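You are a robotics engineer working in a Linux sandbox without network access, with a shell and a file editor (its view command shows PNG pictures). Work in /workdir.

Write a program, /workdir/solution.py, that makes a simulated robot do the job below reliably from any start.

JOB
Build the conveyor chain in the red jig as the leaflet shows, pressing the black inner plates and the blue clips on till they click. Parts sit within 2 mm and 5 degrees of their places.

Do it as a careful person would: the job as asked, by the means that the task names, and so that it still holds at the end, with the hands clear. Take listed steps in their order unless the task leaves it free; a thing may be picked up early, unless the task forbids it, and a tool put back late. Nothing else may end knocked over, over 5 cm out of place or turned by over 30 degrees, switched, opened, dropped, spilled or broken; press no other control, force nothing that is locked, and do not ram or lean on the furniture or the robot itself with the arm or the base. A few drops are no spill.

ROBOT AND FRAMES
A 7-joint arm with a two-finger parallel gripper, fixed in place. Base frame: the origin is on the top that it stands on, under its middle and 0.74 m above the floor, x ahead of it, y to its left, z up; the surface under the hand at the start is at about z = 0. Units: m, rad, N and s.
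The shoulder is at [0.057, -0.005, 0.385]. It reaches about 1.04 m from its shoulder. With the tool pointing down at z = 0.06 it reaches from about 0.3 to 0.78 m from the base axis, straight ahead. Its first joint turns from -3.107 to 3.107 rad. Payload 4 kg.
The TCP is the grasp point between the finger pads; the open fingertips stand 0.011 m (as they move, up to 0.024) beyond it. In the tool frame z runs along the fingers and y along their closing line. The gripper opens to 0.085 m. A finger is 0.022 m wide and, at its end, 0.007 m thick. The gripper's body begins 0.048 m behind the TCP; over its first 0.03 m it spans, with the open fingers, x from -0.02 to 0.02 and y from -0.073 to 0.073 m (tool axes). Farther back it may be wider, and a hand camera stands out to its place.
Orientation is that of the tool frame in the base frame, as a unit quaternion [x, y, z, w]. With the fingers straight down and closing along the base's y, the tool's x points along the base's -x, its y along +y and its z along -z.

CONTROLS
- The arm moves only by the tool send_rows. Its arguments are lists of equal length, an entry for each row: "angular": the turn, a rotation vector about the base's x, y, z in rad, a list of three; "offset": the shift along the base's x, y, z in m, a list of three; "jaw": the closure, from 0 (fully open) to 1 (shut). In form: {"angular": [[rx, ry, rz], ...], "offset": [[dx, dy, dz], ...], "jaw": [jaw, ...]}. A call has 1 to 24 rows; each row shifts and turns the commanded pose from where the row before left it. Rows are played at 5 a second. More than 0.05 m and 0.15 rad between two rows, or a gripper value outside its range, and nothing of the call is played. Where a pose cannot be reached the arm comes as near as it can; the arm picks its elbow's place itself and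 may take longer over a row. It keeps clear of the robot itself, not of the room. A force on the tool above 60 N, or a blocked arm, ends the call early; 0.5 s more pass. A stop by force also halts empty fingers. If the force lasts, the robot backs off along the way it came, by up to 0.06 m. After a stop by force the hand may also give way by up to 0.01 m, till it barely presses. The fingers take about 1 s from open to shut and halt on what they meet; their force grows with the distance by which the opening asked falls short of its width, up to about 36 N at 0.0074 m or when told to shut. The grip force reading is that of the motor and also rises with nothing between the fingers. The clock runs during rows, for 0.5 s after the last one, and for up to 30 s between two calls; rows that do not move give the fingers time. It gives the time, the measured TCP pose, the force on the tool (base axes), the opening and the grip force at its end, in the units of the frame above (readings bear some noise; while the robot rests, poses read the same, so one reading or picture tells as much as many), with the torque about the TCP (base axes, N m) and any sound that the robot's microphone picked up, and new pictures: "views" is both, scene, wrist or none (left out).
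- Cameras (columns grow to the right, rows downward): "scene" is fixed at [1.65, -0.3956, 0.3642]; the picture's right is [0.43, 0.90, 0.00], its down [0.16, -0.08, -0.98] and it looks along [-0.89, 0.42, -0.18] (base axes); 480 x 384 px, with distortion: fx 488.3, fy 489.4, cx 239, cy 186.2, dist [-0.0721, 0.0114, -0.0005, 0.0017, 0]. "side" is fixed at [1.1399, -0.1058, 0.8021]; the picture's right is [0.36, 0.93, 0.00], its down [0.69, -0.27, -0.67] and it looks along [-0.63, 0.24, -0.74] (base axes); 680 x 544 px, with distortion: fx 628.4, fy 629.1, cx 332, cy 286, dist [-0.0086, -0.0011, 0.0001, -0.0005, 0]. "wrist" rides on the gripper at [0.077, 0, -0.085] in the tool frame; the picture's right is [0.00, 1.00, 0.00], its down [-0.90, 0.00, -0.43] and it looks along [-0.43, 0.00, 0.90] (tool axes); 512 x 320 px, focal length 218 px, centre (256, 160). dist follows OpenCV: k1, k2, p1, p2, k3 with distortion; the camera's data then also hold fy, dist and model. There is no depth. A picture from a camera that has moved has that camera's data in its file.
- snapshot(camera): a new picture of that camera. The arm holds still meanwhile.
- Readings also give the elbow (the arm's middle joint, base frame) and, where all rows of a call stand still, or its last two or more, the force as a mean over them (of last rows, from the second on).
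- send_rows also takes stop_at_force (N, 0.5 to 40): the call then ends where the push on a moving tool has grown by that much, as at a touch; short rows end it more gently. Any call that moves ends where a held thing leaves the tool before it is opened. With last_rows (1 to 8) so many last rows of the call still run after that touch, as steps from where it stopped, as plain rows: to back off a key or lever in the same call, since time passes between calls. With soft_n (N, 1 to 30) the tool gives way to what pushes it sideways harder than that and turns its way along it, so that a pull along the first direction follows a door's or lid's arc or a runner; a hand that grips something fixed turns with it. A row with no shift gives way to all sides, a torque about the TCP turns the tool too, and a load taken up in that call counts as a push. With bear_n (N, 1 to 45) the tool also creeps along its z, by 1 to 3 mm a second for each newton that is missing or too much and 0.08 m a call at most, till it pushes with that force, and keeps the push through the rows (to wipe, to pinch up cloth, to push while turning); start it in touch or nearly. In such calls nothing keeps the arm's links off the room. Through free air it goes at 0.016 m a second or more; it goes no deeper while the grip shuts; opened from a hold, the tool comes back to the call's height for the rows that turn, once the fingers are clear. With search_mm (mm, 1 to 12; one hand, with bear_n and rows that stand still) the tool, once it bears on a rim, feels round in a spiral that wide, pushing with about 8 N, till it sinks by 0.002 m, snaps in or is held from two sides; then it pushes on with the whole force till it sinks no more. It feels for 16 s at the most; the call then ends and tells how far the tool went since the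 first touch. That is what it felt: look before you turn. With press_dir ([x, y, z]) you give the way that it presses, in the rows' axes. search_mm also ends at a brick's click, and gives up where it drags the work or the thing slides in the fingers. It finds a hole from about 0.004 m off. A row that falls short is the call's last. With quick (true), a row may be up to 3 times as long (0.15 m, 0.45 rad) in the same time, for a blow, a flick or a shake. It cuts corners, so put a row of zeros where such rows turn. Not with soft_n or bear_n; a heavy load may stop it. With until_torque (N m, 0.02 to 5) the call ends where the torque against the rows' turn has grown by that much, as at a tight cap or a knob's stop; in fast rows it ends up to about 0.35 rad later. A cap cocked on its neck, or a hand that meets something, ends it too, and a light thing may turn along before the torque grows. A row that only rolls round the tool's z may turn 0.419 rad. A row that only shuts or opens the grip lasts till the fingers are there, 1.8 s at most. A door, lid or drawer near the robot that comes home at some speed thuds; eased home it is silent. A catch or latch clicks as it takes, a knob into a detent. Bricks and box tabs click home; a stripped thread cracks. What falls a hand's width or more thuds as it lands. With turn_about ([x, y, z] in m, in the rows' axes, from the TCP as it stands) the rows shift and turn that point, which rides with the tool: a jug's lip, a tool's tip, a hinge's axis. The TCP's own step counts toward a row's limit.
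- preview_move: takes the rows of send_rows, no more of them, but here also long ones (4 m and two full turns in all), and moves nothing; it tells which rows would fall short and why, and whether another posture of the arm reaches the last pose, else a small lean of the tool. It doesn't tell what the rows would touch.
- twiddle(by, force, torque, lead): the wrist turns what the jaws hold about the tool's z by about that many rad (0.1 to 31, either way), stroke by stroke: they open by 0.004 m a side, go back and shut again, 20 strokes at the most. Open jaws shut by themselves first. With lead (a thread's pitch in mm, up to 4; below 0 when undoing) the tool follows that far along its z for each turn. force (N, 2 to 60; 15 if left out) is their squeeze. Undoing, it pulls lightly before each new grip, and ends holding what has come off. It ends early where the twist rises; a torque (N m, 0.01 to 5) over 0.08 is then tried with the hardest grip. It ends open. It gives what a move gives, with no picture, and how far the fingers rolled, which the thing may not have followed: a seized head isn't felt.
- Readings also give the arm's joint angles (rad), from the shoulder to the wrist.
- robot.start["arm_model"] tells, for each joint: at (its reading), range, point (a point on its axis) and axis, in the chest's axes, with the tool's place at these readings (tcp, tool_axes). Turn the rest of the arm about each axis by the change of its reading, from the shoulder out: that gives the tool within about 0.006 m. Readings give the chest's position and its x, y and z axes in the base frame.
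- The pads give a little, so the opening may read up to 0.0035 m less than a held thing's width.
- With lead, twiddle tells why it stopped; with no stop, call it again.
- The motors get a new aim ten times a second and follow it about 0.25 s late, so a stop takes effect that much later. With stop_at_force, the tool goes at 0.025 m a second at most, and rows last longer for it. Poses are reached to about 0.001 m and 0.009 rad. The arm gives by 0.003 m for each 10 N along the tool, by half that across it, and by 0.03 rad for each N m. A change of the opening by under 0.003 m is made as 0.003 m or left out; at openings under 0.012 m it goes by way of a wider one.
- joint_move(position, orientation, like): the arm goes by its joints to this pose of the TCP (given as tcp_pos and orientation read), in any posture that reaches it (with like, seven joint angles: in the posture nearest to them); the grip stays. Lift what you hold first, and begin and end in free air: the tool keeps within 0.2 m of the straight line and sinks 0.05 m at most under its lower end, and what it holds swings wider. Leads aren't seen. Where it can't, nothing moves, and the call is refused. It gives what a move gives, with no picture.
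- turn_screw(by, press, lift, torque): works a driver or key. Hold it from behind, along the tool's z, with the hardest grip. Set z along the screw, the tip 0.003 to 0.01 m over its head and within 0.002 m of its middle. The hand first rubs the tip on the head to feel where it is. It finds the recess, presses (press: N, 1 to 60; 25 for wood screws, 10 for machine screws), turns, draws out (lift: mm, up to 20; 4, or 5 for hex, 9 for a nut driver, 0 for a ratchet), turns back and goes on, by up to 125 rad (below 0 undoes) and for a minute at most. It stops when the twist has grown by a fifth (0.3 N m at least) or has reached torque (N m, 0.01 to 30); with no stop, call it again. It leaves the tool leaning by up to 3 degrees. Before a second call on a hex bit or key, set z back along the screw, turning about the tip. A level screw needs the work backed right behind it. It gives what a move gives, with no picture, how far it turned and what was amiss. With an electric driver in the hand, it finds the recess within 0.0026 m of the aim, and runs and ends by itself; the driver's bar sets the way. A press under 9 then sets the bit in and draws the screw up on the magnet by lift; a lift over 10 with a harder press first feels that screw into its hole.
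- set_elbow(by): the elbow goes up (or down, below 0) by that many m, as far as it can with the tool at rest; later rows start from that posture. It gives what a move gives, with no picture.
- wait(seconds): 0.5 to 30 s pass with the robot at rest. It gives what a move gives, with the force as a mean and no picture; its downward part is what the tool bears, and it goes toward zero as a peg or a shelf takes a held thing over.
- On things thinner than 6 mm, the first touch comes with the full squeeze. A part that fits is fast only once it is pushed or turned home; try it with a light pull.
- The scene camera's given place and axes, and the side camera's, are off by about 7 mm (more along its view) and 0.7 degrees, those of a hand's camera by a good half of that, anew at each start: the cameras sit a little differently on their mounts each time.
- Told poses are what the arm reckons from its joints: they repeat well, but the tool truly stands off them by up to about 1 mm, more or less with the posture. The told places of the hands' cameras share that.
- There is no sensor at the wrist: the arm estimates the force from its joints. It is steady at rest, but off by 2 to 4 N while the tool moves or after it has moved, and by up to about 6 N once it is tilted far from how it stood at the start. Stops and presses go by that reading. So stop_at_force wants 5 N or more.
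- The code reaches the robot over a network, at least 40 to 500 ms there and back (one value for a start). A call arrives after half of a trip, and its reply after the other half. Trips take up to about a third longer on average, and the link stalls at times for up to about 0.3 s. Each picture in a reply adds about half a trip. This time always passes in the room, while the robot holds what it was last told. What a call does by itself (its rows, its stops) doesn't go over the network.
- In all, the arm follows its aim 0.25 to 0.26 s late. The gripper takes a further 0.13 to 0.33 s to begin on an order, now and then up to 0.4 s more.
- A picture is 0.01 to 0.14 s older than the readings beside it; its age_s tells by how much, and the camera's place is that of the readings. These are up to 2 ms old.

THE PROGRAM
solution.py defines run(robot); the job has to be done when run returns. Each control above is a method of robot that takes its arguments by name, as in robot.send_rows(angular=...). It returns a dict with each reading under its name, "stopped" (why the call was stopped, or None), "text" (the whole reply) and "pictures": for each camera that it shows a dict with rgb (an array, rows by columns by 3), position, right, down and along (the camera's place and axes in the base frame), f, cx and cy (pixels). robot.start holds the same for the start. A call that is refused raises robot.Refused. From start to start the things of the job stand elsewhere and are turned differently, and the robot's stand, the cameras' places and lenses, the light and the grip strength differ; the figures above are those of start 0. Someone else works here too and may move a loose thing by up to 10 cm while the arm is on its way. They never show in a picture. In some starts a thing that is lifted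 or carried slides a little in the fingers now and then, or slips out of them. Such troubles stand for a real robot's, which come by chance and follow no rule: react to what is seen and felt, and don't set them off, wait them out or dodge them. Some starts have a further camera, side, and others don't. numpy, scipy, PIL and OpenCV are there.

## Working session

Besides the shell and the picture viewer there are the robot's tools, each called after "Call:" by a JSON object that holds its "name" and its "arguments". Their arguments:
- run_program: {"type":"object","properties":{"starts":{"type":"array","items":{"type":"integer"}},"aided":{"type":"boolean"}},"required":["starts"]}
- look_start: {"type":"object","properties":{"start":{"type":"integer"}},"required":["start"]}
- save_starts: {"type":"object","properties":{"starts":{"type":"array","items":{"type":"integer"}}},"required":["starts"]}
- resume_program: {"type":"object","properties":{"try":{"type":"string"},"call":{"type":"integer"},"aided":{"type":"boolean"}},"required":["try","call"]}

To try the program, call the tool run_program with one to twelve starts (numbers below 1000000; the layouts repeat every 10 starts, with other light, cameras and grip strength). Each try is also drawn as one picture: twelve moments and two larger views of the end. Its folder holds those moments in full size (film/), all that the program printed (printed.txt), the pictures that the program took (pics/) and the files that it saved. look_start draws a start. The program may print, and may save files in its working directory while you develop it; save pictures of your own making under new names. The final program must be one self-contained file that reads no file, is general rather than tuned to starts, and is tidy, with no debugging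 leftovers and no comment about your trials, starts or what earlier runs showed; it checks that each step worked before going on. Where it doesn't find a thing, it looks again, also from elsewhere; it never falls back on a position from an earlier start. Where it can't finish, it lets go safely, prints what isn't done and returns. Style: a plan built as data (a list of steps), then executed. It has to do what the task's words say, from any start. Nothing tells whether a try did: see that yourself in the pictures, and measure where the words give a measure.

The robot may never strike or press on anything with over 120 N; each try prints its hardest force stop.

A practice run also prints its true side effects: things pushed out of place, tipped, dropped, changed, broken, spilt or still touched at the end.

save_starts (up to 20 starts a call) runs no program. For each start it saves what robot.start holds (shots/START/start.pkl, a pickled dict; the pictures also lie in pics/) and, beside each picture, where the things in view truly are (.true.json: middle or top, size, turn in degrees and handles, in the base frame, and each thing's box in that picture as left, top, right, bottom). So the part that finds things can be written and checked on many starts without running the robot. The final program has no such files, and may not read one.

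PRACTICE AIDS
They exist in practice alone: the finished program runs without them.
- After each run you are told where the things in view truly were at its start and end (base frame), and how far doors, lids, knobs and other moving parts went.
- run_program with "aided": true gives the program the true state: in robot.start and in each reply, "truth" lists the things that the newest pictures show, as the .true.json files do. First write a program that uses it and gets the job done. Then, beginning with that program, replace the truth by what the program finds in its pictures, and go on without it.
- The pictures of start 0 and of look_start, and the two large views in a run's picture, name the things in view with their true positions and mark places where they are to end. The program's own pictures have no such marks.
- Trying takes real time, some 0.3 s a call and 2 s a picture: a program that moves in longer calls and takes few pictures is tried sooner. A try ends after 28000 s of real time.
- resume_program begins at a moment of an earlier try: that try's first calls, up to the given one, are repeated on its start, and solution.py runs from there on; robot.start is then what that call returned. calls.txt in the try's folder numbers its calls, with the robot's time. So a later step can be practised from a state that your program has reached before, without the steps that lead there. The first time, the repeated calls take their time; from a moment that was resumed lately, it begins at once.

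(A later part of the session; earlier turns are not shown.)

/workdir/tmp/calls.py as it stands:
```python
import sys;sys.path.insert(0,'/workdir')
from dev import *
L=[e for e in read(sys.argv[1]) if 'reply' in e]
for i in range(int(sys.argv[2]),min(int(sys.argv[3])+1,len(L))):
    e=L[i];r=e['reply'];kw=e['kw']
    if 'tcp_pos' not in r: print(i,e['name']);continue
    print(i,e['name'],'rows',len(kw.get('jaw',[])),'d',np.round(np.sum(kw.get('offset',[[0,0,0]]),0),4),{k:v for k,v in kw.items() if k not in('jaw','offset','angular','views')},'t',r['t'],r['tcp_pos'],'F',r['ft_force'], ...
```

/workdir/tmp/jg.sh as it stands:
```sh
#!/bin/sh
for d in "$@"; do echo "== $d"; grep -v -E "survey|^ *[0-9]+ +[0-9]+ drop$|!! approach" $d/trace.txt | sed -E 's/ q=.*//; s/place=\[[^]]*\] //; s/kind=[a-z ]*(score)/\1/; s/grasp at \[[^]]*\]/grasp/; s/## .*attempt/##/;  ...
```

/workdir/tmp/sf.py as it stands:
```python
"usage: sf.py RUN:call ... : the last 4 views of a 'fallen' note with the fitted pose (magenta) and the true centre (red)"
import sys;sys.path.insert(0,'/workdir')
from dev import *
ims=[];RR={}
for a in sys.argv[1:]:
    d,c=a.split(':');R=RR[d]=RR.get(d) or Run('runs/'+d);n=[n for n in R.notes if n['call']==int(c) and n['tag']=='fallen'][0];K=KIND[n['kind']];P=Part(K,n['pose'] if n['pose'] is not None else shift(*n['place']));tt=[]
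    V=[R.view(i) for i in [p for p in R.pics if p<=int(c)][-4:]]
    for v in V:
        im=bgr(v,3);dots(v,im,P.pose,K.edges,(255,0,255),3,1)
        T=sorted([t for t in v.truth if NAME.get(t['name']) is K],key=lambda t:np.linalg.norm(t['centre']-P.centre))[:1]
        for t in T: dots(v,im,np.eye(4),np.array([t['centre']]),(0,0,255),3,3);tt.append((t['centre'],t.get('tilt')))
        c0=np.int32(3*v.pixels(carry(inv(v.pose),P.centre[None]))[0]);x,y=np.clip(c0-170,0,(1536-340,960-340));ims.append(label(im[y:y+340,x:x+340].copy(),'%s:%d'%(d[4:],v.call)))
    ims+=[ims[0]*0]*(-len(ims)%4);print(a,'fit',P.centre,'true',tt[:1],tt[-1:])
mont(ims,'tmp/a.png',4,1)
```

Call:
{"name": "run_program", "arguments": {"starts": [40,261,211,236,82,83,84,85,87,88,89,98], "aided": true}}

```text
start 40: the program ran to its end; ended at 723 s after 339 calls; force stops 0; side effects: none; picture: runs/029_start40/film.png
truly, at the start (base frame, m): pin link middle [0.414, 0.047, 0.02], turned 176.0 degrees; outer plate middle [0.166, 0.126, 0.02], turned -1.0 degrees; pin link middle [0.715, 0.018, 0.02], turned -107.0 degrees; outer plate middle [0.169, 0.236, 0.02], turned -1.0 degrees; bush link middle [0.747, 0.313, 0.012], turned 0.0 degrees; bush link middle [0.787, 0.109, 0.012], turned 100.0 degrees; bush link middle [0.886, 0.21, 0.012], turned 41.0 degrees; nylon roller middle [0.395, 0.27, 0.008], turned -117.0 degrees; nylon roller middle [0.346, 0.341, 0.008], turned -15.0 degrees; nylon roller middle [0.642, 0.228, 0.008], turned -166.0 degrees; nylon roller middle [0.723, 0.249, 0.008], turned -95.0 degrees; nylon roller middle [0.549, 0.299, 0.008], turned 109.0 degrees; nylon roller middle [0.589, 0.372, 0.008], turned -138.0 degrees; push-on clip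 middle [0.168, 0.181, 0.019], turned -1.0 degrees; push-on clip middle [0.17, 0.291, 0.019], turned -1.0 degrees; inner plate middle [0.272, 0.124, 0.02], turned -1.0 degrees
truly, at the end (base frame, m): pin link middle [0.45, 0.185, 0.032], turned 0.0 degrees; outer plate middle [0.55, 0.186, 0.043], turned 180.0 degrees; pin link middle [0.55, 0.185, 0.032], turned 0.0 degrees; outer plate middle [0.45, 0.185, 0.043], turned 0.0 degrees; bush link middle [0.5, 0.185, 0.028], turned -179.0 degrees; bush link middle [0.4, 0.185, 0.028], turned -180.0 degrees; bush link middle [0.6, 0.185, 0.028], turned 180.0 degrees; nylon roller middle [0.375, 0.185, 0.028], turned 81.0 degrees; nylon roller middle [0.475, 0.185, 0.028], turned -71.0 degrees; nylon roller middle [0.626, 0.185, 0.028], turned -139.0 degrees; nylon roller middle [0.575, 0.186, 0.028], turned -122.0 degrees; nylon roller middle [0.425, 0.185, 0.028], turned 60.0 degrees; nylon roller middle [0.525, 0.186, 0.028], turned -180.0 degrees; push-on clip middle [0.55, 0.185, 0.047], turned 180.0 degrees; push-on clip middle [0.45, 0.185, 0.047], turned 0.0 degrees; inner plate middle [0.6, 0.185, 0.039], turned 0.0 degrees
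real time 1057 s, calls 410

start 261: the program ran to its end; ended at 853 s after 349 calls; force stops 0; side effects: none; picture: runs/029_start261/film.png
truly, at the start (base frame, m): pin link middle [0.127, -0.264, 0.02], turned -176.0 degrees; outer plate middle [0.842, -0.128, 0.02], turned -174.0 degrees; pin link middle [0.417, -0.313, 0.02], turned -168.0 degrees; outer plate middle [0.853, -0.238, 0.02], turned -174.0 degrees; bush link middle [0.2, -0.246, 0.012], turned -82.0 degrees; bush link middle [0.479, -0.077, 0.012], turned 81.0 degrees; bush link middle [0.265, -0.245, 0.012], turned 123.0 degrees; nylon roller middle [0.627, -0.051, 0.008], turned 38.0 degrees; nylon roller middle [0.242, -0.161, 0.008], turned 127.0 degrees; nylon roller middle [0.568, -0.342, 0.008], turned 33.0 degrees; nylon roller middle [0.386, -0.076, 0.008], turned 100.0 degrees; nylon roller middle [0.352, 0.017, 0.008], turned 55.0 degrees; nylon roller middle [0.577, -0.093, 0.008], turned -155.0 degrees; push-on clip middle [0.847, -0.183, 0.019], turned -174.0 degrees; push-on clip middle [0.858, -0.293, 0.019], turned -174.0 degrees; inner plate middle [0.736, -0.139, 0.02], turned -174.0 degrees
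truly, at the end (base frame, m): pin link middle [0.55, -0.185, 0.032], turned 0.0 degrees; outer plate middle [0.451, -0.185, 0.043], turned -180.0 degrees; pin link middle [0.45, -0.185, 0.032], turned 0.0 degrees; outer plate middle [0.55, -0.185, 0.043], turned 180.0 degrees; bush link middle [0.6, -0.185, 0.028], turned 0.0 degrees; bush link middle [0.4, -0.185, 0.028], turned 0.0 degrees; bush link middle [0.5, -0.185, 0.028], turned -180.0 degrees; nylon roller middle [0.526, -0.185, 0.028], turned -41.0 degrees; nylon roller middle [0.626, -0.185, 0.028], turned 44.0 degrees; nylon roller middle [0.476, -0.185, 0.028], turned 128.0 degrees; nylon roller middle [0.375, -0.185, 0.028], turned 19.0 degrees; nylon roller middle [0.575, -0.185, 0.028], turned 41.0 degrees; nylon roller middle [0.425, -0.185, 0.028], turned -158.0 degrees; push-on clip middle [0.45, -0.185, 0.047], turned -180.0 degrees; push-on clip middle [0.55, -0.185, 0.047], turned 180.0 degrees; inner plate middle [0.4, -0.185, 0.039], turned 180.0 degrees
real time 1188 s, calls 429

start 211: the program ran to its end; ended at 689 s after 311 calls; force stops 0; side effects: none; picture: runs/029_start211/film.png
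truly, at the start (base frame, m): pin link middle [0.127, -0.264, 0.02], turned -176.0 degrees; outer plate middle [0.842, -0.128, 0.02], turned -174.0 degrees; pin link middle [0.417, -0.313, 0.02], turned -168.0 degrees; outer plate middle [0.853, -0.238, 0.02], turned -174.0 degrees; bush link middle [0.2, -0.246, 0.012], turned -82.0 degrees; bush link middle [0.479, -0.077, 0.012], turned 81.0 degrees; bush link middle [0.265, -0.245, 0.012], turned 123.0 degrees; nylon roller middle [0.627, -0.051, 0.008], turned 38.0 degrees; nylon roller middle [0.242, -0.161, 0.008], turned 127.0 degrees; nylon roller middle [0.568, -0.342, 0.008], turned 33.0 degrees; nylon roller middle [0.386, -0.076, 0.008], turned 100.0 degrees; nylon roller middle [0.352, 0.017, 0.008], turned 55.0 degrees; nylon roller middle [0.577, -0.093, 0.008], turned -155.0 degrees; push-on clip middle [0.847, -0.183, 0.019], turned -174.0 degrees; push-on clip middle [0.858, -0.293, 0.019], turned -174.0 degrees; inner plate middle [0.736, -0.139, 0.02], turned -174.0 degrees
truly, at the end (base frame, m): pin link middle [0.55, -0.185, 0.032], turned 0.0 degrees; outer plate middle [0.45, -0.185, 0.043], turned 180.0 degrees; pin link middle [0.45, -0.185, 0.032], turned 0.0 degrees; outer plate middle [0.55, -0.185, 0.043], turned -180.0 degrees; bush link middle [0.6, -0.185, 0.028], turned 1.0 degrees; bush link middle [0.4, -0.185, 0.028], turned -1.0 degrees; bush link middle [0.5, -0.185, 0.028], turned 180.0 degrees; nylon roller middle [0.525, -0.185, 0.028], turned -40.0 degrees; nylon roller middle [0.626, -0.185, 0.028], turned 124.0 degrees; nylon roller middle [0.475, -0.185, 0.028], turned 120.0 degrees; nylon roller middle [0.375, -0.185, 0.028], turned 9.0 degrees; nylon roller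 middle [0.575, -0.185, 0.028], turned 46.0 degrees; nylon roller middle [0.426, -0.186, 0.028], turned -167.0 degrees; push-on clip middle [0.45, -0.185, 0.047], turned -180.0 degrees; push-on clip middle [0.55, -0.185, 0.047], turned -180.0 degrees; inner plate middle [0.4, -0.185, 0.039], turned 180.0 degrees
real time 1009 s, calls 382

start 236: the program ran to its end; ended at 877 s after 375 calls; force stops 0; side effects: none; picture: runs/029_start236/film.png
truly, at the start (base frame, m): pin link middle [0.765, 0.096, 0.02], turned -52.0 degrees; outer plate middle [0.172, 0.202, 0.02], turned 11.0 degrees; pin link middle [0.83, 0.222, 0.02], turned -5.0 degrees; outer plate middle [0.152, 0.31, 0.02], turned 11.0 degrees; bush link middle [0.76, 0.43, 0.012], turned -88.0 degrees; bush link middle [0.503, 0.334, 0.012], turned -170.0 degrees; bush link middle [0.623, 0.061, 0.012], turned 84.0 degrees; nylon roller middle [0.494, 0.068, 0.008], turned -113.0 degrees; nylon roller middle [0.71, 0.178, 0.008], turned 58.0 degrees; nylon roller middle [0.379, 0.337, 0.008], turned -149.0 degrees; nylon roller middle [0.416, 0.08, 0.008], turned -8.0 degrees; nylon roller middle [0.546, 0.268, 0.008], turned 0.0 degrees; nylon roller middle [0.619, 0.373, 0.008], turned 117.0 degrees; push-on clip middle [0.162, 0.256, 0.019], turned 11.0 degrees; push-on clip middle [0.141, 0.364, 0.019], turned 11.0 degrees; inner plate middle [0.277, 0.222, 0.02], turned 11.0 degrees
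truly, at the end (base frame, m): pin link middle [0.45, 0.185, 0.032], turned 0.0 degrees; outer plate middle [0.55, 0.185, 0.043], turned 0.0 degrees; pin link middle [0.55, 0.185, 0.032], turned 180.0 degrees; outer plate middle [0.45, 0.185, 0.043], turned 0.0 degrees; bush link middle [0.6, 0.185, 0.028], turned -180.0 degrees; bush link middle [0.4, 0.185, 0.028], turned -180.0 degrees; bush link middle [0.5, 0.185, 0.028], turned -180.0 degrees; nylon roller middle [0.425, 0.186, 0.028], turned -114.0 degrees; nylon roller middle [0.525, 0.185, 0.028], turned 132.0 degrees; nylon roller middle [0.626, 0.185, 0.028], turned 157.0 degrees; nylon roller middle [0.375, 0.185, 0.028], turned 127.0 degrees; nylon roller middle [0.475, 0.185, 0.028], turned -90.0 degrees; nylon roller middle [0.575, 0.185, 0.028], turned 31.0 degrees; push-on clip middle [0.55, 0.185, 0.047], turned 180.0 degrees; push-on clip middle [0.45, 0.185, 0.047], turned 0.0 degrees; inner plate middle [0.4, 0.185, 0.039], turned -180.0 degrees
real time 1275 s, calls 450

start 82: the program ran to its end; ended at 806 s after 351 calls; force stops 0; side effects: none; picture: runs/029_start82/film.png
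truly, at the start (base frame, m): pin link middle [0.818, 0.119, 0.02], turned 171.0 degrees; outer plate middle [0.088, 0.246, 0.02], turned -11.0 degrees; pin link middle [0.503, 0.402, 0.02], turned 117.0 degrees; outer plate middle [0.109, 0.354, 0.02], turned -11.0 degrees; bush link middle [0.852, 0.275, 0.012], turned -147.0 degrees; bush link middle [0.718, 0.215, 0.012], turned 29.0 degrees; bush link middle [0.698, 0.307, 0.012], turned 51.0 degrees; nylon roller middle [0.531, 0.169, 0.008], turned 13.0 degrees; nylon roller middle [0.339, 0.096, 0.008], turned 134.0 degrees; nylon roller middle [0.496, 0.313, 0.008], turned -98.0 degrees; nylon roller middle [0.576, 0.084, 0.008], turned 100.0 degrees; nylon roller middle [0.466, 0.055, 0.008], turned 55.0 degrees; nylon roller middle [0.703, 0.055, 0.008], turned 96.0 degrees; push-on clip middle [0.098, 0.3, 0.019], turned -11.0 degrees; push-on clip middle [0.119, 0.408, 0.019], turned -11.0 degrees; inner plate middle [0.192, 0.226, 0.02], turned -11.0 degrees
truly, at the end (base frame, m): pin link middle [0.5, 0.235, 0.032], turned -180.0 degrees; outer plate middle [0.5, 0.235, 0.043], turned -180.0 degrees; pin link middle [0.4, 0.235, 0.032], turned 0.0 degrees; outer plate middle [0.4, 0.235, 0.043], turned 0.0 degrees; bush link middle [0.55, 0.235, 0.028], turned 180.0 degrees; bush link middle [0.45, 0.235, 0.028], turned -180.0 degrees; bush link middle [0.35, 0.235, 0.028], turned 0.0 degrees; nylon roller middle [0.425, 0.235, 0.028], turned 118.0 degrees; nylon roller middle [0.325, 0.235, 0.028], turned -159.0 degrees; nylon roller middle [0.375, 0.236, 0.028], turned 153.0 degrees; nylon roller middle [0.525, 0.235, 0.028], turned 112.0 degrees; nylon roller middle [0.475, 0.235, 0.028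], turned 59.0 degrees; nylon roller middle [0.575, 0.235, 0.028], turned 95.0 degrees; push-on clip middle [0.5, 0.235, 0.047], turned 0.0 degrees; push-on clip middle [0.4, 0.235, 0.047], turned 0.0 degrees; inner plate middle [0.55, 0.235, 0.039], turned 0.0 degrees
real time 1152 s, calls 422

start 83: the program ran to its end; ended at 804 s after 369 calls; force stops 0; side effects: none; picture: runs/029_start83/film.png
truly, at the start (base frame, m): pin link middle [0.59, 0.324, 0.02], turned -102.0 degrees; outer plate middle [0.025, 0.25, 0.02], turned -13.0 degrees; pin link middle [0.675, 0.146, 0.02], turned -94.0 degrees; outer plate middle [0.05, 0.357, 0.02], turned -13.0 degrees; bush link middle [0.747, 0.046, 0.012], turned -28.0 degrees; bush link middle [0.413, 0.355, 0.012], turned -149.0 degrees; bush link middle [0.751, 0.137, 0.012], turned 144.0 degrees; nylon roller middle [0.324, 0.304, 0.008], turned -5.0 degrees; nylon roller middle [0.434, 0.289, 0.008], turned -68.0 degrees; nylon roller middle [0.258, 0.039, 0.008], turned -105.0 degrees; nylon roller middle [0.504, 0.304, 0.008], turned -144.0 degrees; nylon roller middle [0.698, 0.264, 0.008], turned -26.0 degrees; nylon roller middle [0.794, 0.255, 0.008], turned -5.0 degrees; push-on clip middle [0.038, 0.303, 0.019], turned -13.0 degrees; push-on clip middle [0.063, 0.41, 0.019], turned -13.0 degrees; inner plate middle [0.128, 0.225, 0.02], turned -13.0 degrees
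truly, at the end (base frame, m): pin link middle [0.35, 0.235, 0.032], turned 180.0 degrees; outer plate middle [0.45, 0.235, 0.043], turned -180.0 degrees; pin link middle [0.45, 0.235, 0.032], turned 0.0 degrees; outer plate middle [0.35, 0.235, 0.043], turned 0.0 degrees; bush link middle [0.5, 0.235, 0.028], turned 0.0 degrees; bush link middle [0.3, 0.235, 0.028], turned 0.0 degrees; bush link middle [0.4, 0.235, 0.028], turned -180.0 degrees; nylon roller middle [0.275, 0.235, 0.028], turned -147.0 degrees; nylon roller middle [0.375, 0.235, 0.028], turned 177.0 degrees; nylon roller middle [0.525, 0.235, 0.028], turned -59.0 degrees; nylon roller middle [0.325, 0.235, 0.028], turned -141.0 degrees; nylon roller middle [0.425, 0.235, 0.028], turned -40.0 degrees; nylon roller middle [0.475, 0.235, 0.028], turned -29.0 degrees; push-on clip middle [0.45, 0.235, 0.047], turned 0.0 degrees; push-on clip middle [0.35, 0.235, 0.047], turned 0.0 degrees; inner plate middle [0.5, 0.235, 0.039], turned -180.0 degrees
real time 1170 s, calls 442

start 84: the program ran to its end; ended at 757 s after 326 calls; force stops 0; side effects: none; picture: runs/029_start84/film.png
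truly, at the start (base frame, m): pin link middle [0.771, -0.415, 0.02], turned -135.0 degrees; outer plate middle [0.266, 0.121, 0.02], turned -58.0 degrees; pin link middle [0.686, -0.214, 0.02], turned 130.0 degrees; outer plate middle [0.359, 0.179, 0.02], turned -58.0 degrees; bush link middle [0.494, -0.032, 0.012], turned 137.0 degrees; bush link middle [0.669, -0.301, 0.012], turned -17.0 degrees; bush link middle [0.711, -0.129, 0.012], turned 34.0 degrees; nylon roller middle [0.535, 0.071, 0.008], turned 152.0 degrees; nylon roller middle [0.659, -0.042, 0.008], turned -45.0 degrees; nylon roller middle [0.595, -0.144, 0.008], turned -54.0 degrees; nylon roller middle [0.407, -0.211, 0.008], turned -142.0 degrees; nylon roller middle [0.57, -0.337, 0.008], turned 8.0 degrees; nylon roller middle [0.554, -0.098, 0.008], turned -48.0 degrees; push-on clip middle [0.312, 0.15, 0.019], turned -58.0 degrees; push-on clip middle [0.406, 0.208, 0.019], turned -58.0 degrees; inner plate middle [0.322, 0.031, 0.02], turned -58.0 degrees
truly, at the end (base frame, m): pin link middle [0.52, -0.187, 0.032], turned 135.0 degrees; outer plate middle [0.52, -0.188, 0.043], turned 135.0 degrees; pin link middle [0.449, -0.117, 0.032], turned -45.0 degrees; outer plate middle [0.449, -0.117, 0.043], turned -45.0 degrees; bush link middle [0.414, -0.081, 0.028], turned 135.0 degrees; bush link middle [0.555, -0.222, 0.028], turned -45.0 degrees; bush link middle [0.485, -0.152, 0.028], turned -45.0 degrees; nylon roller middle [0.573, -0.24, 0.028], turned 90.0 degrees; nylon roller middle [0.538, -0.205, 0.028], turned -131.0 degrees; nylon roller middle [0.467, -0.134, 0.028], turned -97.0 degrees; nylon roller middle [0.396, -0.063, 0.028], turned 15.0 degrees; nylon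 roller middle [0.503, -0.17, 0.028], turned 84.0 degrees; nylon roller middle [0.432, -0.099, 0.028], turned 169.0 degrees; push-on clip middle [0.52, -0.187, 0.047], turned -45.0 degrees; push-on clip middle [0.449, -0.117, 0.047], turned -45.0 degrees; inner plate middle [0.555, -0.222, 0.039], turned -45.0 degrees
real time 1109 s, calls 395

start 85: the program ran to its end; ended at 670 s after 322 calls; force stops 0; side effects: none; picture: runs/029_start85/film.png
truly, at the start (base frame, m): pin link middle [0.709, -0.293, 0.02], turned -67.0 degrees; outer plate middle [0.263, 0.111, 0.02], turned -45.0 degrees; pin link middle [0.645, -0.503, 0.02], turned -112.0 degrees; outer plate middle [0.34, 0.189, 0.02], turned -45.0 degrees; bush link middle [0.803, -0.193, 0.012], turned -75.0 degrees; bush link middle [0.393, -0.23, 0.012], turned -116.0 degrees; bush link middle [0.62, -0.342, 0.012], turned -90.0 degrees; nylon roller middle [0.455, 0.307, 0.008], turned -85.0 degrees; nylon roller middle [0.625, -0.158, 0.008], turned -62.0 degrees; nylon roller middle [0.447, 0.031, 0.008], turned -104.0 degrees; nylon roller middle [0.332, -0.196, 0.008], turned 44.0 degrees; nylon roller middle [0.505, -0.017, 0.008], turned -82.0 degrees; nylon roller middle [0.522, -0.093, 0.008], turned -111.0 degrees; push-on clip middle [0.301, 0.15, 0.019], turned -45.0 degrees; push-on clip middle [0.379, 0.228, 0.019], turned -45.0 degrees; inner plate middle [0.338, 0.036, 0.02], turned -45.0 degrees
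truly, at the end (base frame, m): pin link middle [0.449, -0.117, 0.032], turned 135.0 degrees; outer plate middle [0.52, -0.187, 0.043], turned 135.0 degrees; pin link middle [0.52, -0.187, 0.032], turned -45.0 degrees; outer plate middle [0.449, -0.117, 0.043], turned -45.0 degrees; bush link middle [0.555, -0.222, 0.028], turned 135.0 degrees; bush link middle [0.414, -0.081, 0.028], turned -45.0 degrees; bush link middle [0.485, -0.152, 0.028], turned -45.0 degrees; nylon roller middle [0.574, -0.24, 0.028], turned 180.0 degrees; nylon roller middle [0.502, -0.17, 0.028], turned -94.0 degrees; nylon roller middle [0.396, -0.064, 0.028], turned -161.0 degrees; nylon roller middle [0.538, -0.205, 0.028], turned 131.0 degrees; nylon roller middle [0.467, -0.134, 0.028], turned -125.0 degrees; nylon roller middle [0.431, -0.099, 0.028], turned -119.0 degrees; push-on clip middle [0.52, -0.187, 0.047], turned -45.0 degrees; push-on clip middle [0.449, -0.117, 0.047], turned -45.0 degrees; inner plate middle [0.414, -0.081, 0.039], turned -45.0 degrees
real time 993 s, calls 393

start 87: the program ran to its end; ended at 1384 s after 573 calls; force stops 0; side effects: none; picture: runs/029_start87/film.png
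truly, at the start (base frame, m): pin link middle [0.759, 0.258, 0.02], turned 46.0 degrees; outer plate middle [0.148, 0.244, 0.02], turned -19.0 degrees; pin link middle [0.847, 0.387, 0.02], turned 58.0 degrees; outer plate middle [0.184, 0.348, 0.02], turned -19.0 degrees; bush link middle [0.628, 0.313, 0.012], turned -176.0 degrees; bush link middle [0.729, 0.067, 0.012], turned -72.0 degrees; bush link middle [0.524, 0.035, 0.012], turned -103.0 degrees; nylon roller middle [0.445, 0.348, 0.008], turned 123.0 degrees; nylon roller middle [0.533, 0.444, 0.008], turned 51.0 degrees; nylon roller middle [0.533, 0.311, 0.008], turned -139.0 degrees; nylon roller middle [0.355, 0.125, 0.008], turned 12.0 degrees; nylon roller middle [0.668, 0.435, 0.008], turned -20.0 degrees; nylon roller middle [0.539, 0.136, 0.008], turned 120.0 degrees; push-on clip middle [0.166, 0.296, 0.019], turned -19.0 degrees; push-on clip middle [0.203, 0.4, 0.019], turned -19.0 degrees; inner plate middle [0.248, 0.209, 0.02], turned -19.0 degrees
truly, at the end (base frame, m): pin link middle [0.45, 0.235, 0.032], turned 0.0 degrees; outer plate middle [0.551, 0.235, 0.043], turned 180.0 degrees; pin link middle [0.55, 0.235, 0.032], turned 180.0 degrees; outer plate middle [0.45, 0.235, 0.043], turned 0.0 degrees; bush link middle [0.4, 0.235, 0.028], turned 0.0 degrees; bush link middle [0.6, 0.235, 0.028], turned 0.0 degrees; bush link middle [0.5, 0.235, 0.028], turned 0.0 degrees; nylon roller middle [0.425, 0.235, 0.028], turned 0.0 degrees; nylon roller middle [0.576, 0.236, 0.028], turned -37.0 degrees; nylon roller middle [0.476, 0.235, 0.028], turned -164.0 degrees; nylon roller middle [0.375, 0.235, 0.028], turned 17.0 degrees; nylon roller middle [0.625, 0.235, 0.028],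 turned -57.0 degrees; nylon roller middle [0.525, 0.235, 0.028], turned 180.0 degrees; push-on clip middle [0.077, 0.314, 0.009], turned -29.0 degrees; push-on clip middle [0.45, 0.235, 0.047], turned 0.0 degrees; inner plate middle [0.4, 0.235, 0.039], turned 0.0 degrees
Not done: fit the clip at +50 mm; press the clip at +50 mm
real time 1558 s, calls 649

start 88: the program ran to its end; ended at 1509 s after 647 calls; force stops 0; side effects: none; picture: runs/029_start88/film.png
truly, at the start (base frame, m): pin link middle [0.763, 0.265, 0.02], turned 55.0 degrees; outer plate middle [-0.004, 0.234, 0.02], turned -2.0 degrees; pin link middle [0.649, 0.213, 0.02], turned 89.0 degrees; outer plate middle [-0.001, 0.344, 0.02], turned -2.0 degrees; bush link middle [0.4, 0.159, 0.012], turned -32.0 degrees; bush link middle [0.657, 0.357, 0.012], turned -98.0 degrees; bush link middle [0.447, 0.353, 0.012], turned 160.0 degrees; nylon roller middle [0.204, 0.438, 0.008], turned 52.0 degrees; nylon roller middle [0.234, 0.331, 0.008], turned -52.0 degrees; nylon roller middle [0.287, 0.092, 0.008], turned -83.0 degrees; nylon roller middle [0.13, 0.064, 0.008], turned -101.0 degrees; nylon roller middle [0.565, 0.315, 0.008], turned -62.0 degrees; nylon roller middle [0.471, 0.023, 0.008], turned -165.0 degrees; push-on clip middle [-0.003, 0.289, 0.019], turned -2.0 degrees; push-on clip middle [0.001, 0.399, 0.019], turned -2.0 degrees; inner plate middle [0.101, 0.23, 0.02], turned -2.0 degrees
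truly, at the end (base frame, m): pin link middle [0.4, 0.235, 0.032], turned 0.0 degrees; outer plate middle [0.4, 0.235, 0.043], turned 180.0 degrees; pin link middle [0.3, 0.235, 0.032], turned -180.0 degrees; outer plate middle [0.3, 0.235, 0.043], turned 0.0 degrees; bush link middle [0.25, 0.235, 0.028], turned 1.0 degrees; bush link middle [0.45, 0.235, 0.028], turned 0.0 degrees; bush link middle [0.35, 0.235, 0.028], turned 0.0 degrees; nylon roller middle [0.275, 0.236, 0.028], turned -128.0 degrees; nylon roller middle [0.225, 0.235, 0.028], turned -75.0 degrees; nylon roller middle [0.475, 0.235, 0.028], turned -106.0 degrees; nylon roller middle [0.375, 0.235, 0.028], turned -163.0 degrees; nylon roller middle [0.425, 0.236, 0.028], turned -128.0 degrees; nylon roller middle [0.325, 0.235, 0.028], turned -31.0 degrees; push-on clip middle [0.4, 0.235, 0.047], turned 0.0 degrees; push-on clip middle [0.3, 0.235, 0.047], turned 0.0 degrees; inner plate middle [0.45, 0.235, 0.039], turned 180.0 degrees
real time 1721 s, calls 736

start 89: the program ran to its end; ended at 744 s after 316 calls; force stops 0; side effects: none; picture: runs/029_start89/film.png
truly, at the start (base frame, m): pin link middle [0.8, 0.035, 0.02], turned 112.0 degrees; outer plate middle [0.171, 0.226, 0.02], turned 8.0 degrees; pin link middle [0.713, 0.174, 0.02], turned 40.0 degrees; outer plate middle [0.156, 0.335, 0.02], turned 8.0 degrees; bush link middle [0.481, 0.066, 0.012], turned 164.0 degrees; bush link middle [0.588, 0.364, 0.012], turned -170.0 degrees; bush link middle [0.765, 0.271, 0.012], turned 117.0 degrees; nylon roller middle [0.561, 0.166, 0.008], turned -32.0 degrees; nylon roller middle [0.408, 0.076, 0.008], turned -154.0 degrees; nylon roller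 middle [0.502, 0.158, 0.008], turned 149.0 degrees; nylon roller middle [0.84, 0.18, 0.008], turned -143.0 degrees; nylon roller middle [0.447, 0.122, 0.008], turned 61.0 degrees; nylon roller middle [0.614, 0.436, 0.008], turned 78.0 degrees; push-on clip middle [0.163, 0.28, 0.019], turned 8.0 degrees; push-on clip middle [0.148, 0.389, 0.019], turned 8.0 degrees; inner plate middle [0.276, 0.24, 0.02], turned 8.0 degrees
truly, at the end (base frame, m): pin link middle [0.55, 0.235, 0.032], turned -180.0 degrees; outer plate middle [0.551, 0.235, 0.043], turned 0.0 degrees; pin link middle [0.45, 0.235, 0.032], turned 180.0 degrees; outer plate middle [0.451, 0.235, 0.043], turned 0.0 degrees; bush link middle [0.4, 0.235, 0.028], turned -180.0 degrees; bush link middle [0.501, 0.235, 0.028], turned 0.0 degrees; bush link middle [0.6, 0.235, 0.028], turned 0.0 degrees; nylon roller middle [0.475, 0.235, 0.028], turned -33.0 degrees; nylon roller middle [0.525, 0.235, 0.028], turned -142.0 degrees; nylon roller middle [0.425, 0.235, 0.028], turned 148.0 degrees; nylon roller middle [0.625, 0.235, 0.028], turned -108.0 degrees; nylon roller middle [0.376, 0.235, 0.028], turned 119.0 degrees; nylon roller middle [0.575, 0.236, 0.028], turned 4.0 degrees; push-on clip middle [0.55, 0.235, 0.047], turned 0.0 degrees; push-on clip middle [0.45, 0.235, 0.047], turned 0.0 degrees; inner plate middle [0.4, 0.235, 0.039], turned -180.0 degrees
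real time 1068 s, calls 387

start 98: the program ran to its end; ended at 1234 s after 530 calls; force stops 0; side effects: none; picture: runs/029_start98/film.png
truly, at the start (base frame, m): pin link middle [0.763, 0.265, 0.02], turned 55.0 degrees; outer plate middle [-0.004, 0.234, 0.02], turned -2.0 degrees; pin link middle [0.649, 0.213, 0.02], turned 89.0 degrees; outer plate middle [-0.001, 0.344, 0.02], turned -2.0 degrees; bush link middle [0.4, 0.159, 0.012], turned -32.0 degrees; bush link middle [0.657, 0.357, 0.012], turned -98.0 degrees; bush link middle [0.447, 0.353, 0.012], turned 160.0 degrees; nylon roller middle [0.204, 0.438, 0.008], turned 52.0 degrees; nylon roller middle [0.234, 0.331, 0.008], turned -52.0 degrees; nylon roller middle [0.287, 0.092, 0.008], turned -83.0 degrees; nylon roller middle [0.13, 0.064, 0.008], turned -101.0 degrees; nylon roller middle [0.565, 0.315, 0.008], turned -62.0 degrees; nylon roller middle [0.471, 0.023, 0.008], turned -165.0 degrees; push-on clip middle [-0.003, 0.289, 0.019], turned -2.0 degrees; push-on clip middle [0.001, 0.399, 0.019], turned -2.0 degrees; inner plate middle [0.101, 0.23, 0.02], turned -2.0 degrees
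truly, at the end (base frame, m): pin link middle [0.4, 0.235, 0.032], turned 0.0 degrees; outer plate middle [0.4, 0.235, 0.043], turned 180.0 degrees; pin link middle [0.3, 0.235, 0.032], turned -180.0 degrees; outer plate middle [0.3, 0.235, 0.043], turned 180.0 degrees; bush link middle [0.25, 0.235, 0.028], turned 0.0 degrees; bush link middle [0.45, 0.235, 0.028], turned 180.0 degrees; bush link middle [0.35, 0.235, 0.028], turned 1.0 degrees; nylon roller middle [0.325, 0.235, 0.028], turned -97.0 degrees; nylon roller middle [0.225, 0.235, 0.028], turned -83.0 degrees; nylon roller middle [0.275, 0.235, 0.028], turned -38.0 degrees; nylon roller middle [0.475, 0.235, 0.028], turned 142.0 degrees; nylon roller middle [0.375, 0.236, 0.028], turned -77.0 degrees; nylon roller middle [0.425, 0.235, 0.028], turned -97.0 degrees; push-on clip middle [0.4, 0.235, 0.047], turned 0.0 degrees; push-on clip middle [0.3, 0.235, 0.047], turned 0.0 degrees; inner plate middle [0.45, 0.235, 0.039], turned -180.0 degrees
real time 1648 s, calls 616
```

```bash
cd /workdir
for s in 40 261 211 236 82 83 84 85 89 98 88 87; do echo "== $s"; grep -E "##|fallen|DRAG" runs/029_start$s/trace.txt | sed -E 's/kind=//; s/place=\[[^]]*\] //; s/; the commanded.*//' | cut -c1-150; done
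```

```text
== 40
== 261
178   464  ## fit the roller at +125 mm, attempt 1: the roller does not go down onto its seat
185   486  ## fit the roller at +125 mm, attempt 2: the roller does not go down onto its seat
198   521    fallen roller score=0.79 at=[117.8, 113.0, -0.0] tilt=0.00 true=0.8mm,0
== 211
== 236
220   537  ## fit the inner plate at +0 mm, attempt 1: stopped in row 11: the held thing left the tool
233   562    fallen inner plate score=0.88 at=[-38.3, 64.4, -0.0] tilt=0.00
335   778  ## fit the clip at +50 mm, attempt 1: stopped in row 8: the held thing left the tool
351   808    fallen clip score=0.72 at=[-338.1, 71.5, 18.8] tilt=0.00 true=1.0mm,0
== 82
== 83
== 84
== 85
== 89
== 98
139   323  ## fit the roller at -75 mm, attempt 1: stopped in row 3: the held thing left the tool
148   344    fallen roller score=0.76 at=[-91.4, -49.1, -0.0] tilt=0.00 true=0.6mm,0
325   758  ## fit the outer plate at -50 mm, attempt 1: stopped in row 8: the held thing left the tool
343   790    fallen outer plate score=0.51 at=[-222.4, 92.7, 18.3] tilt=15.64 true=0.3mm,18
370   847    fallen outer plate score=0.51 at=[-222.5, 92.8, 18.4] tilt=18.86 true=0.5mm,18
424   984  ## fit the outer plate at +50 mm, attempt 1: the outer plate is not seen in its place
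432  1006    fallen outer plate score=0.63 at=[18.7, 58.0, -0.0] tilt=0.00 true=1.1mm,0
485  1121  ## fit the clip at +50 mm, attempt 1: stopped in row 5: the held thing left the tool
497  1151    fallen clip score=0.77 at=[-129.1, 59.5, -0.0] tilt=0.00 true=1.1mm,0
== 88
 54   131  ## fit the pin link at -50 mm, attempt 1: the pin link does not go down onto its seat
 56   136  ## fit the pin link at -50 mm, attempt 2: stopped in row 7: the held thing left the tool
 65   158    fallen pin link score=0.50 at=[-53.2, -77.0, 13.6] tilt=103.25 true=3.2mm,103
 77   195    fallen pin link score=0.63 at=[-54.2, -78.4, 13.6] tilt=103.48 true=1.3mm,103
101   269    fallen pin link score=0.73 at=[210.9, -98.0, 0.0] tilt=0.00 true=1.0mm,0
183   461  ## fit the bush link at +100 mm, attempt 1: stopped in row 9: the held thing left the tool
197   485    fallen bush link score=0.70 at=[194.6, 66.9, 0.0] tilt=0.00 true=1.1mm,0
234   581  ## fit the roller at -75 mm, attempt 1: stopped in row 4: the held thing left the tool
246   607    fallen roller score=0.89 at=[-91.4, 85.4, 0.0] tilt=0.00 true=0.5mm,0
258   636    fallen roller score=0.83 at=[-91.4, 85.3, 0.0] tilt=0.00 true=0.5mm,0
336   841  ## fit the roller at +125 mm, attempt 1: stopped in row 4: the held thing left the tool
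350   868    fallen roller score=0.49 at=[109.9, -40.4, 12.6] tilt=87.92 true=2.0mm,90
362   905    fallen roller score=0.56 at=[109.7, -40.3, 12.4] tilt=87.65 true=1.8mm,90
367   926  ## fit the roller at +125 mm, attempt 2: the fingers did not close on the roller
382   956    fallen roller score=0.59 at=[111.9, -41.9, 12.7] tilt=88.36 true=1.9mm,90
386   974  ## fit the roller at +125 mm, attempt 3: the fingers did not close on the roller
401  1003    fallen roller score=0.58 at=[112.1, -42.2, 12.9] tilt=87.80 true=2.3mm,90
407  1028  DRAG 
407  1028  ## fit the roller at +125 mm, attempt 4: the roller had to be drawn into the open first
418  1051    fallen roller score=0.70 at=[112.1, -58.6, 13.0] tilt=88.88 true=2.3mm,90
445  1117    fallen roller score=0.83 at=[159.9, -111.7, 0.0] tilt=0.00 true=0.7mm,180
== 87
 71   202  ## fit the bush link at -100 mm, attempt 1: stopped in row 8: the held thing left the tool
 80   226    fallen bush link score=0.71 at=[125.0, 77.4, -0.0] tilt=0.00 true=0.7mm,0
278   708  ## fit the outer plate at -50 mm, attempt 1: stopped in row 6: the held thing left the tool
291   737    fallen outer plate score=0.67 at=[-232.8, 124.1, 8.0] tilt=0.00 true=0.7mm,180
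356   885  ## fit the clip at +50 mm, attempt 1: stopped in row 7: the held thing left the tool
371   914    fallen clip score=0.57 at=[-339.0, 35.4, 8.0] tilt=0.00 true=0.6mm,180
379   949  DRAG 
379   949  ## fit the clip at +50 mm, attempt 2: the clip had to be drawn into the open first
403   998    fallen clip score=0.81 at=[-415.7, 65.5, 8.0] tilt=0.00
409  1014  ## fit the clip at +50 mm, attempt 3: the fingers met something over the clip
437  1072    fallen clip score=0.82 at=[-415.6, 66.4, 8.0] tilt=0.00 true=0.7mm,180
442  1087  ## fit the clip at +50 mm, attempt 4: the fingers met something over the clip
466  1137    fallen clip score=0.82 at=[-415.6, 66.4, 8.0] tilt=0.00 true=0.7mm,180
476  1166  DRAG 
476  1166  ## fit the clip at +50 mm, attempt 5: the clip had to be drawn into the open first
496  1209    fallen clip score=0.76 at=[-419.8, 71.2, 8.0] tilt=0.00 true=0.7mm,180
503  1226  ## fit the clip at +50 mm, attempt 6: the fingers met something over the clip
531  1284    fallen clip score=0.78 at=[-419.7, 71.3, 8.0] tilt=0.00 true=0.6mm,180
536  1298  ## fit the clip at +50 mm, attempt 7: the fingers met something over the clip
560  1348    fallen clip score=0.74 at=[-419.7, 71.4, 8.0] tilt=0.00 true=0.7mm,180
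570  1377  DRAG 
570  1377  ## fit the clip at +50 mm, attempt 8: the clip had to be drawn into the open first
570  1377  ## Not done: fit the clip at +50 mm; press the clip at +50 mm
```

```bash
cd /workdir && export OMP_NUM_THREADS=1 && grep -E "grasp at" runs/029_start87/trace.txt | tail -8 | cut -c1-160; python3 tmp/calls.py runs/029_start87 372 379 | cut -c1-200;  python3 tmp/calls.py runs/029_start87 405 410 | cut -c1-200; python3 tmp/calls.py runs/029_start87 438 443 | cut -c1-200; python3 tmp/calls.py runs/029_start87 500 503 | cut -c1-200; python3 tmp/calls.py runs/029_start87 533 537 | cut -c1-200; python3 tmp/sf.py 029_start87:371 029_start87:403 029_start87:496
```

```text
292   746  grasp at [0.266, 0.359, 0.008] cost 10.2 grip 0 pitch -0.3 direct 1 q=[1.2, 0.8, -0.2, 1.9, 0.8, 0.7, 0.6] ideal=[1.3, 0.8, -0.0, 1.9, 0.6, 0.6, 0.8]
306   778  grasp at [0.147, 0.245, 0.018] cost 2.0 grip 0 pitch 0.6 direct 1 q=[-0.0, 1.1, -0.8, 2.2, 0.5, 0.6, 1.8] ideal=[0.0, 1.0, -0.7, 2.2, 0.3, 0.5, 2.0]
328   826  grasp at [0.202, 0.4, 0.018] cost 0.2 grip 0 pitch 0.0 direct 1 q=[1.3, 0.8, 0.2, 1.9, -0.3, 0.5, -1.3] ideal=[1.2, 0.8, 0.0, 1.9, 0.0, 0.4, -1.6]
352   875  grasp at [0.165, 0.296, 0.018] cost 0.9 grip 0 pitch 0.0 direct 1 q=[1.3, 0.7, 0.1, 2.3, -0.3, 0.2, -1.2] ideal=[1.2, 0.7, 0.0, 2.3, 0.0, 0.2, -1.6]
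407  1009  grasp at [0.084, 0.3, 0.008] cost 1.4 grip 0 pitch 0.0 direct 1 q=[1.3, 0.7, -0.2, 2.3, 0.9, 0.2, 0.3] ideal=[1.5, 0.7, -0.0, 2.3, 0.0, 0.1, 1.2]
440  1082  grasp at [0.084, 0.301, 0.008] cost 3.4 grip 0 pitch -0.3 direct 1 q=[1.4, 0.8, -0.5, 2.1, 1.0, 0.7, -0.1] ideal=[1.4, 0.8, -0.6, 2.2, 1.0, 0.8, -0.1
501  1221  grasp at [0.08, 0.305, 0.008] cost 1.1 grip 0 pitch 0.0 direct 1 q=[1.3, 0.7, -0.2, 2.3, 0.9, 0.2, 0.3] ideal=[1.5, 0.7, 0.0, 2.3, -0.0, 0.1, 1.2]
534  1293  grasp at [0.08, 0.305, 0.008] cost 3.3 grip 0 pitch -0.3 direct 1 q=[1.4, 0.8, -0.5, 2.1, 1.0, 0.7, -0.1] ideal=[1.4, 0.8, -0.6, 2.1, 1.0, 0.8, -0.1]
372 send_rows rows 8 d [ 0.01  -0.013 -0.007] {} t 922.3 [0.1465, 0.2994, 0.1128] F [-1.2, 0.8, -0.3] gap 0.0852 0.1 q    
373 send_rows rows 7 d [ 0.01  -0.013 -0.007] {} t 924.6 [0.1559, 0.2858, 0.1053] F [-0.9, 2.5, 0.3] gap 0.0852 0.1 q    
374 send_rows rows 7 d [ 0.008 -0.01  -0.006] {} t 926.8 [0.164, 0.2759, 0.1] F [-1.7, 1.2, 0.7] gap 0.0852 0.1 q    
375 send_rows rows 3 d [0. 0. 0.] {} t 929.5 [0.1639, 0.2759, 0.0998] F [-1.7, 1.3, 0.6] gap 0.0 26.7 q    
376 send_rows rows 23 d [-0.     0.    -0.072] {'stop_at_force': 8.0} t 935.1 [0.1641, 0.2761, 0.0355] F [-0.4, 2.2, 1.4] gap 0.0 26.1 q  stopped in row 23: the force on the tool changed by as much as
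377 send_rows rows 24 d [-0.043  0.02   0.   ] {'bear_n': 8.0, 'press_dir': [0, 0, -1]} t 940.8 [0.1223, 0.2949, 0.0338] F [4.6, 0.0, 7.8] gap 0.0 23.6 q    
378 send_rows rows 24 d [-0.043  0.02   0.   ] {'bear_n': 8.0, 'press_dir': [0, 0, -1]} t 946.5 [0.0784, 0.315, 0.0339] F [3.7, -0.7, 8.4] gap 0.0 23.4 q    
379 send_rows rows 8 d [0.    0.    0.063] {} t 949.0 [0.0758, 0.3156, 0.0941] F [-1.8, 1.2, -0.3] gap 0.0 26.1 q    
405 send_rows rows 5 d [ 0.018 -0.015 -0.021] {} t 1005.8 [0.0647, 0.3146, 0.1085] F [-0.7, 1.9, 1.5] gap 0.0368 0.0 q    
406 joint_move rows 0 d [0 0 0] {'position': [0.06488412158950602, 0.3144862397778391, 0.10864476319994441], 'orientation': [0.26041361514403394, 0.9614757153778997, -0.024000674289625604, 0.084694541
407 send_rows rows 5 d [ 0.019 -0.015 -0.021] {} t 1009.4 [0.0831, 0.2997, 0.0883] F [-0.5, 2.5, 0.6] gap 0.0368 0.0 q    
408 send_rows rows 3 d [ 0.    -0.    -0.013] {} t 1010.9 [0.0835, 0.2994, 0.0748] F [-1.1, 1.7, 1.2] gap 0.0368 0.0 q    
409 send_rows rows 17 d [ 0.     0.    -0.051] {'stop_at_force': 8.0} t 1014.5 [0.0837, 0.2989, 0.0409] F [-1.0, 0.5, 2.0] gap 0.0364 0.0 q  stopped in row 14: the force on the tool changed by as much
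410 send_rows rows 7 d [0.    0.    0.052] {} t 1016.8 [0.084, 0.2998, 0.0933] F [-1.2, 0.8, 0.7] gap 0.0368 0.0 q    
438 joint_move rows 0 d [0 0 0] {'position': [0.05763355883149067, 0.31917173915242153, 0.12965552695298346], 'orientation': [0.3103691548904261, 0.9343407047344134, -0.05397037265772393, 0.1666302314
439 joint_move rows 0 d [0 0 0] {'position': [0.05763355883149067, 0.31917173915242153, 0.12965552695298346], 'orientation': [0.3103691548904261, 0.9343407047344134, -0.05397037265772393, 0.1666302314
440 send_rows rows 7 d [ 0.006 -0.009 -0.04 ] {} t 1081.5 [0.0636, 0.3106, 0.09] F [-1.3, 0.8, 2.3] gap 0.0368 0.1 q    
441 send_rows rows 3 d [ 0.004 -0.002 -0.015] {} t 1083.0 [0.0668, 0.3079, 0.0754] F [-1.4, 0.0, 2.5] gap 0.0368 0.1 q    
442 send_rows rows 17 d [ 0.012 -0.005 -0.049] {'stop_at_force': 8.0} t 1086.7 [0.0748, 0.305, 0.0431] F [-1.5, 1.2, 2.7] gap 0.0368 0.6 q  stopped in row 14: the force on the tool changed by as much 
443 send_rows rows 7 d [0.   0.   0.05] {} t 1088.9 [0.0748, 0.3053, 0.0932] F [-0.9, 1.6, -0.3] gap 0.0368 0.1 q    
500 joint_move rows 0 d [0 0 0] {'position': [0.06404753895372982, 0.31876928062132515, 0.10878226319994441], 'orientation': [0.26501867196715173, 0.960337085834685, -0.023291028525461794, 0.083518339
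501 send_rows rows 5 d [ 0.015 -0.013 -0.021] {} t 1221.1 [0.08, 0.3054, 0.0879] F [-0.2, 0.7, 0.3] gap 0.0368 0.0 q    
502 send_rows rows 3 d [-0.     0.    -0.013] {} t 1222.6 [0.0793, 0.3057, 0.0755] F [0.1, 1.3, 0.2] gap 0.0368 0.2 q    
503 send_rows rows 18 d [ 0.    -0.    -0.051] {'stop_at_force': 8.0} t 1226.2 [0.0799, 0.3059, 0.0444] F [-0.4, 1.2, 1.1] gap 0.0368 0.5 q  stopped in row 14: the force on the tool changed by as much
533 joint_move rows 0 d [0 0 0] {'position': [0.05347014359313585, 0.3243041724731191, 0.12925552695298345], 'orientation': [0.30387100506501985, 0.9367485048938821, -0.05485186899265376, 0.1647905438
534 send_rows rows 7 d [ 0.006 -0.009 -0.039] {} t 1292.7 [0.059, 0.3153, 0.0901] F [-0.5, 0.9, 1.8] gap 0.0364 0.0 q    
535 send_rows rows 3 d [ 0.004 -0.002 -0.015] {} t 1294.2 [0.0634, 0.3129, 0.0747] F [-0.9, 0.3, 1.6] gap 0.0368 0.1 q    
536 send_rows rows 17 d [ 0.012 -0.006 -0.049] {'stop_at_force': 8.0} t 1297.8 [0.0709, 0.3109, 0.0424] F [-1.6, 0.4, 3.3] gap 0.0364 0.0 q  stopped in row 14: the force on the tool changed by as much
537 send_rows rows 7 d [0.   0.   0.05] {} t 1300.2 [0.0718, 0.3101, 0.0925] F [-0.8, 1.0, 1.2] gap 0.0364 0.0 q    
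029_start87:371 fit [0.16  0.27  0.009] true [([0.161, 0.27, 0.009], 180)] [([0.161, 0.27, 0.009], 180)]
029_start87:403 fit [0.084 0.3   0.009] true [] []
029_start87:496 fit [0.08  0.305 0.009] true [([0.08, 0.305, 0.009], 180)] [([0.08, 0.305, 0.009], 180)]
```

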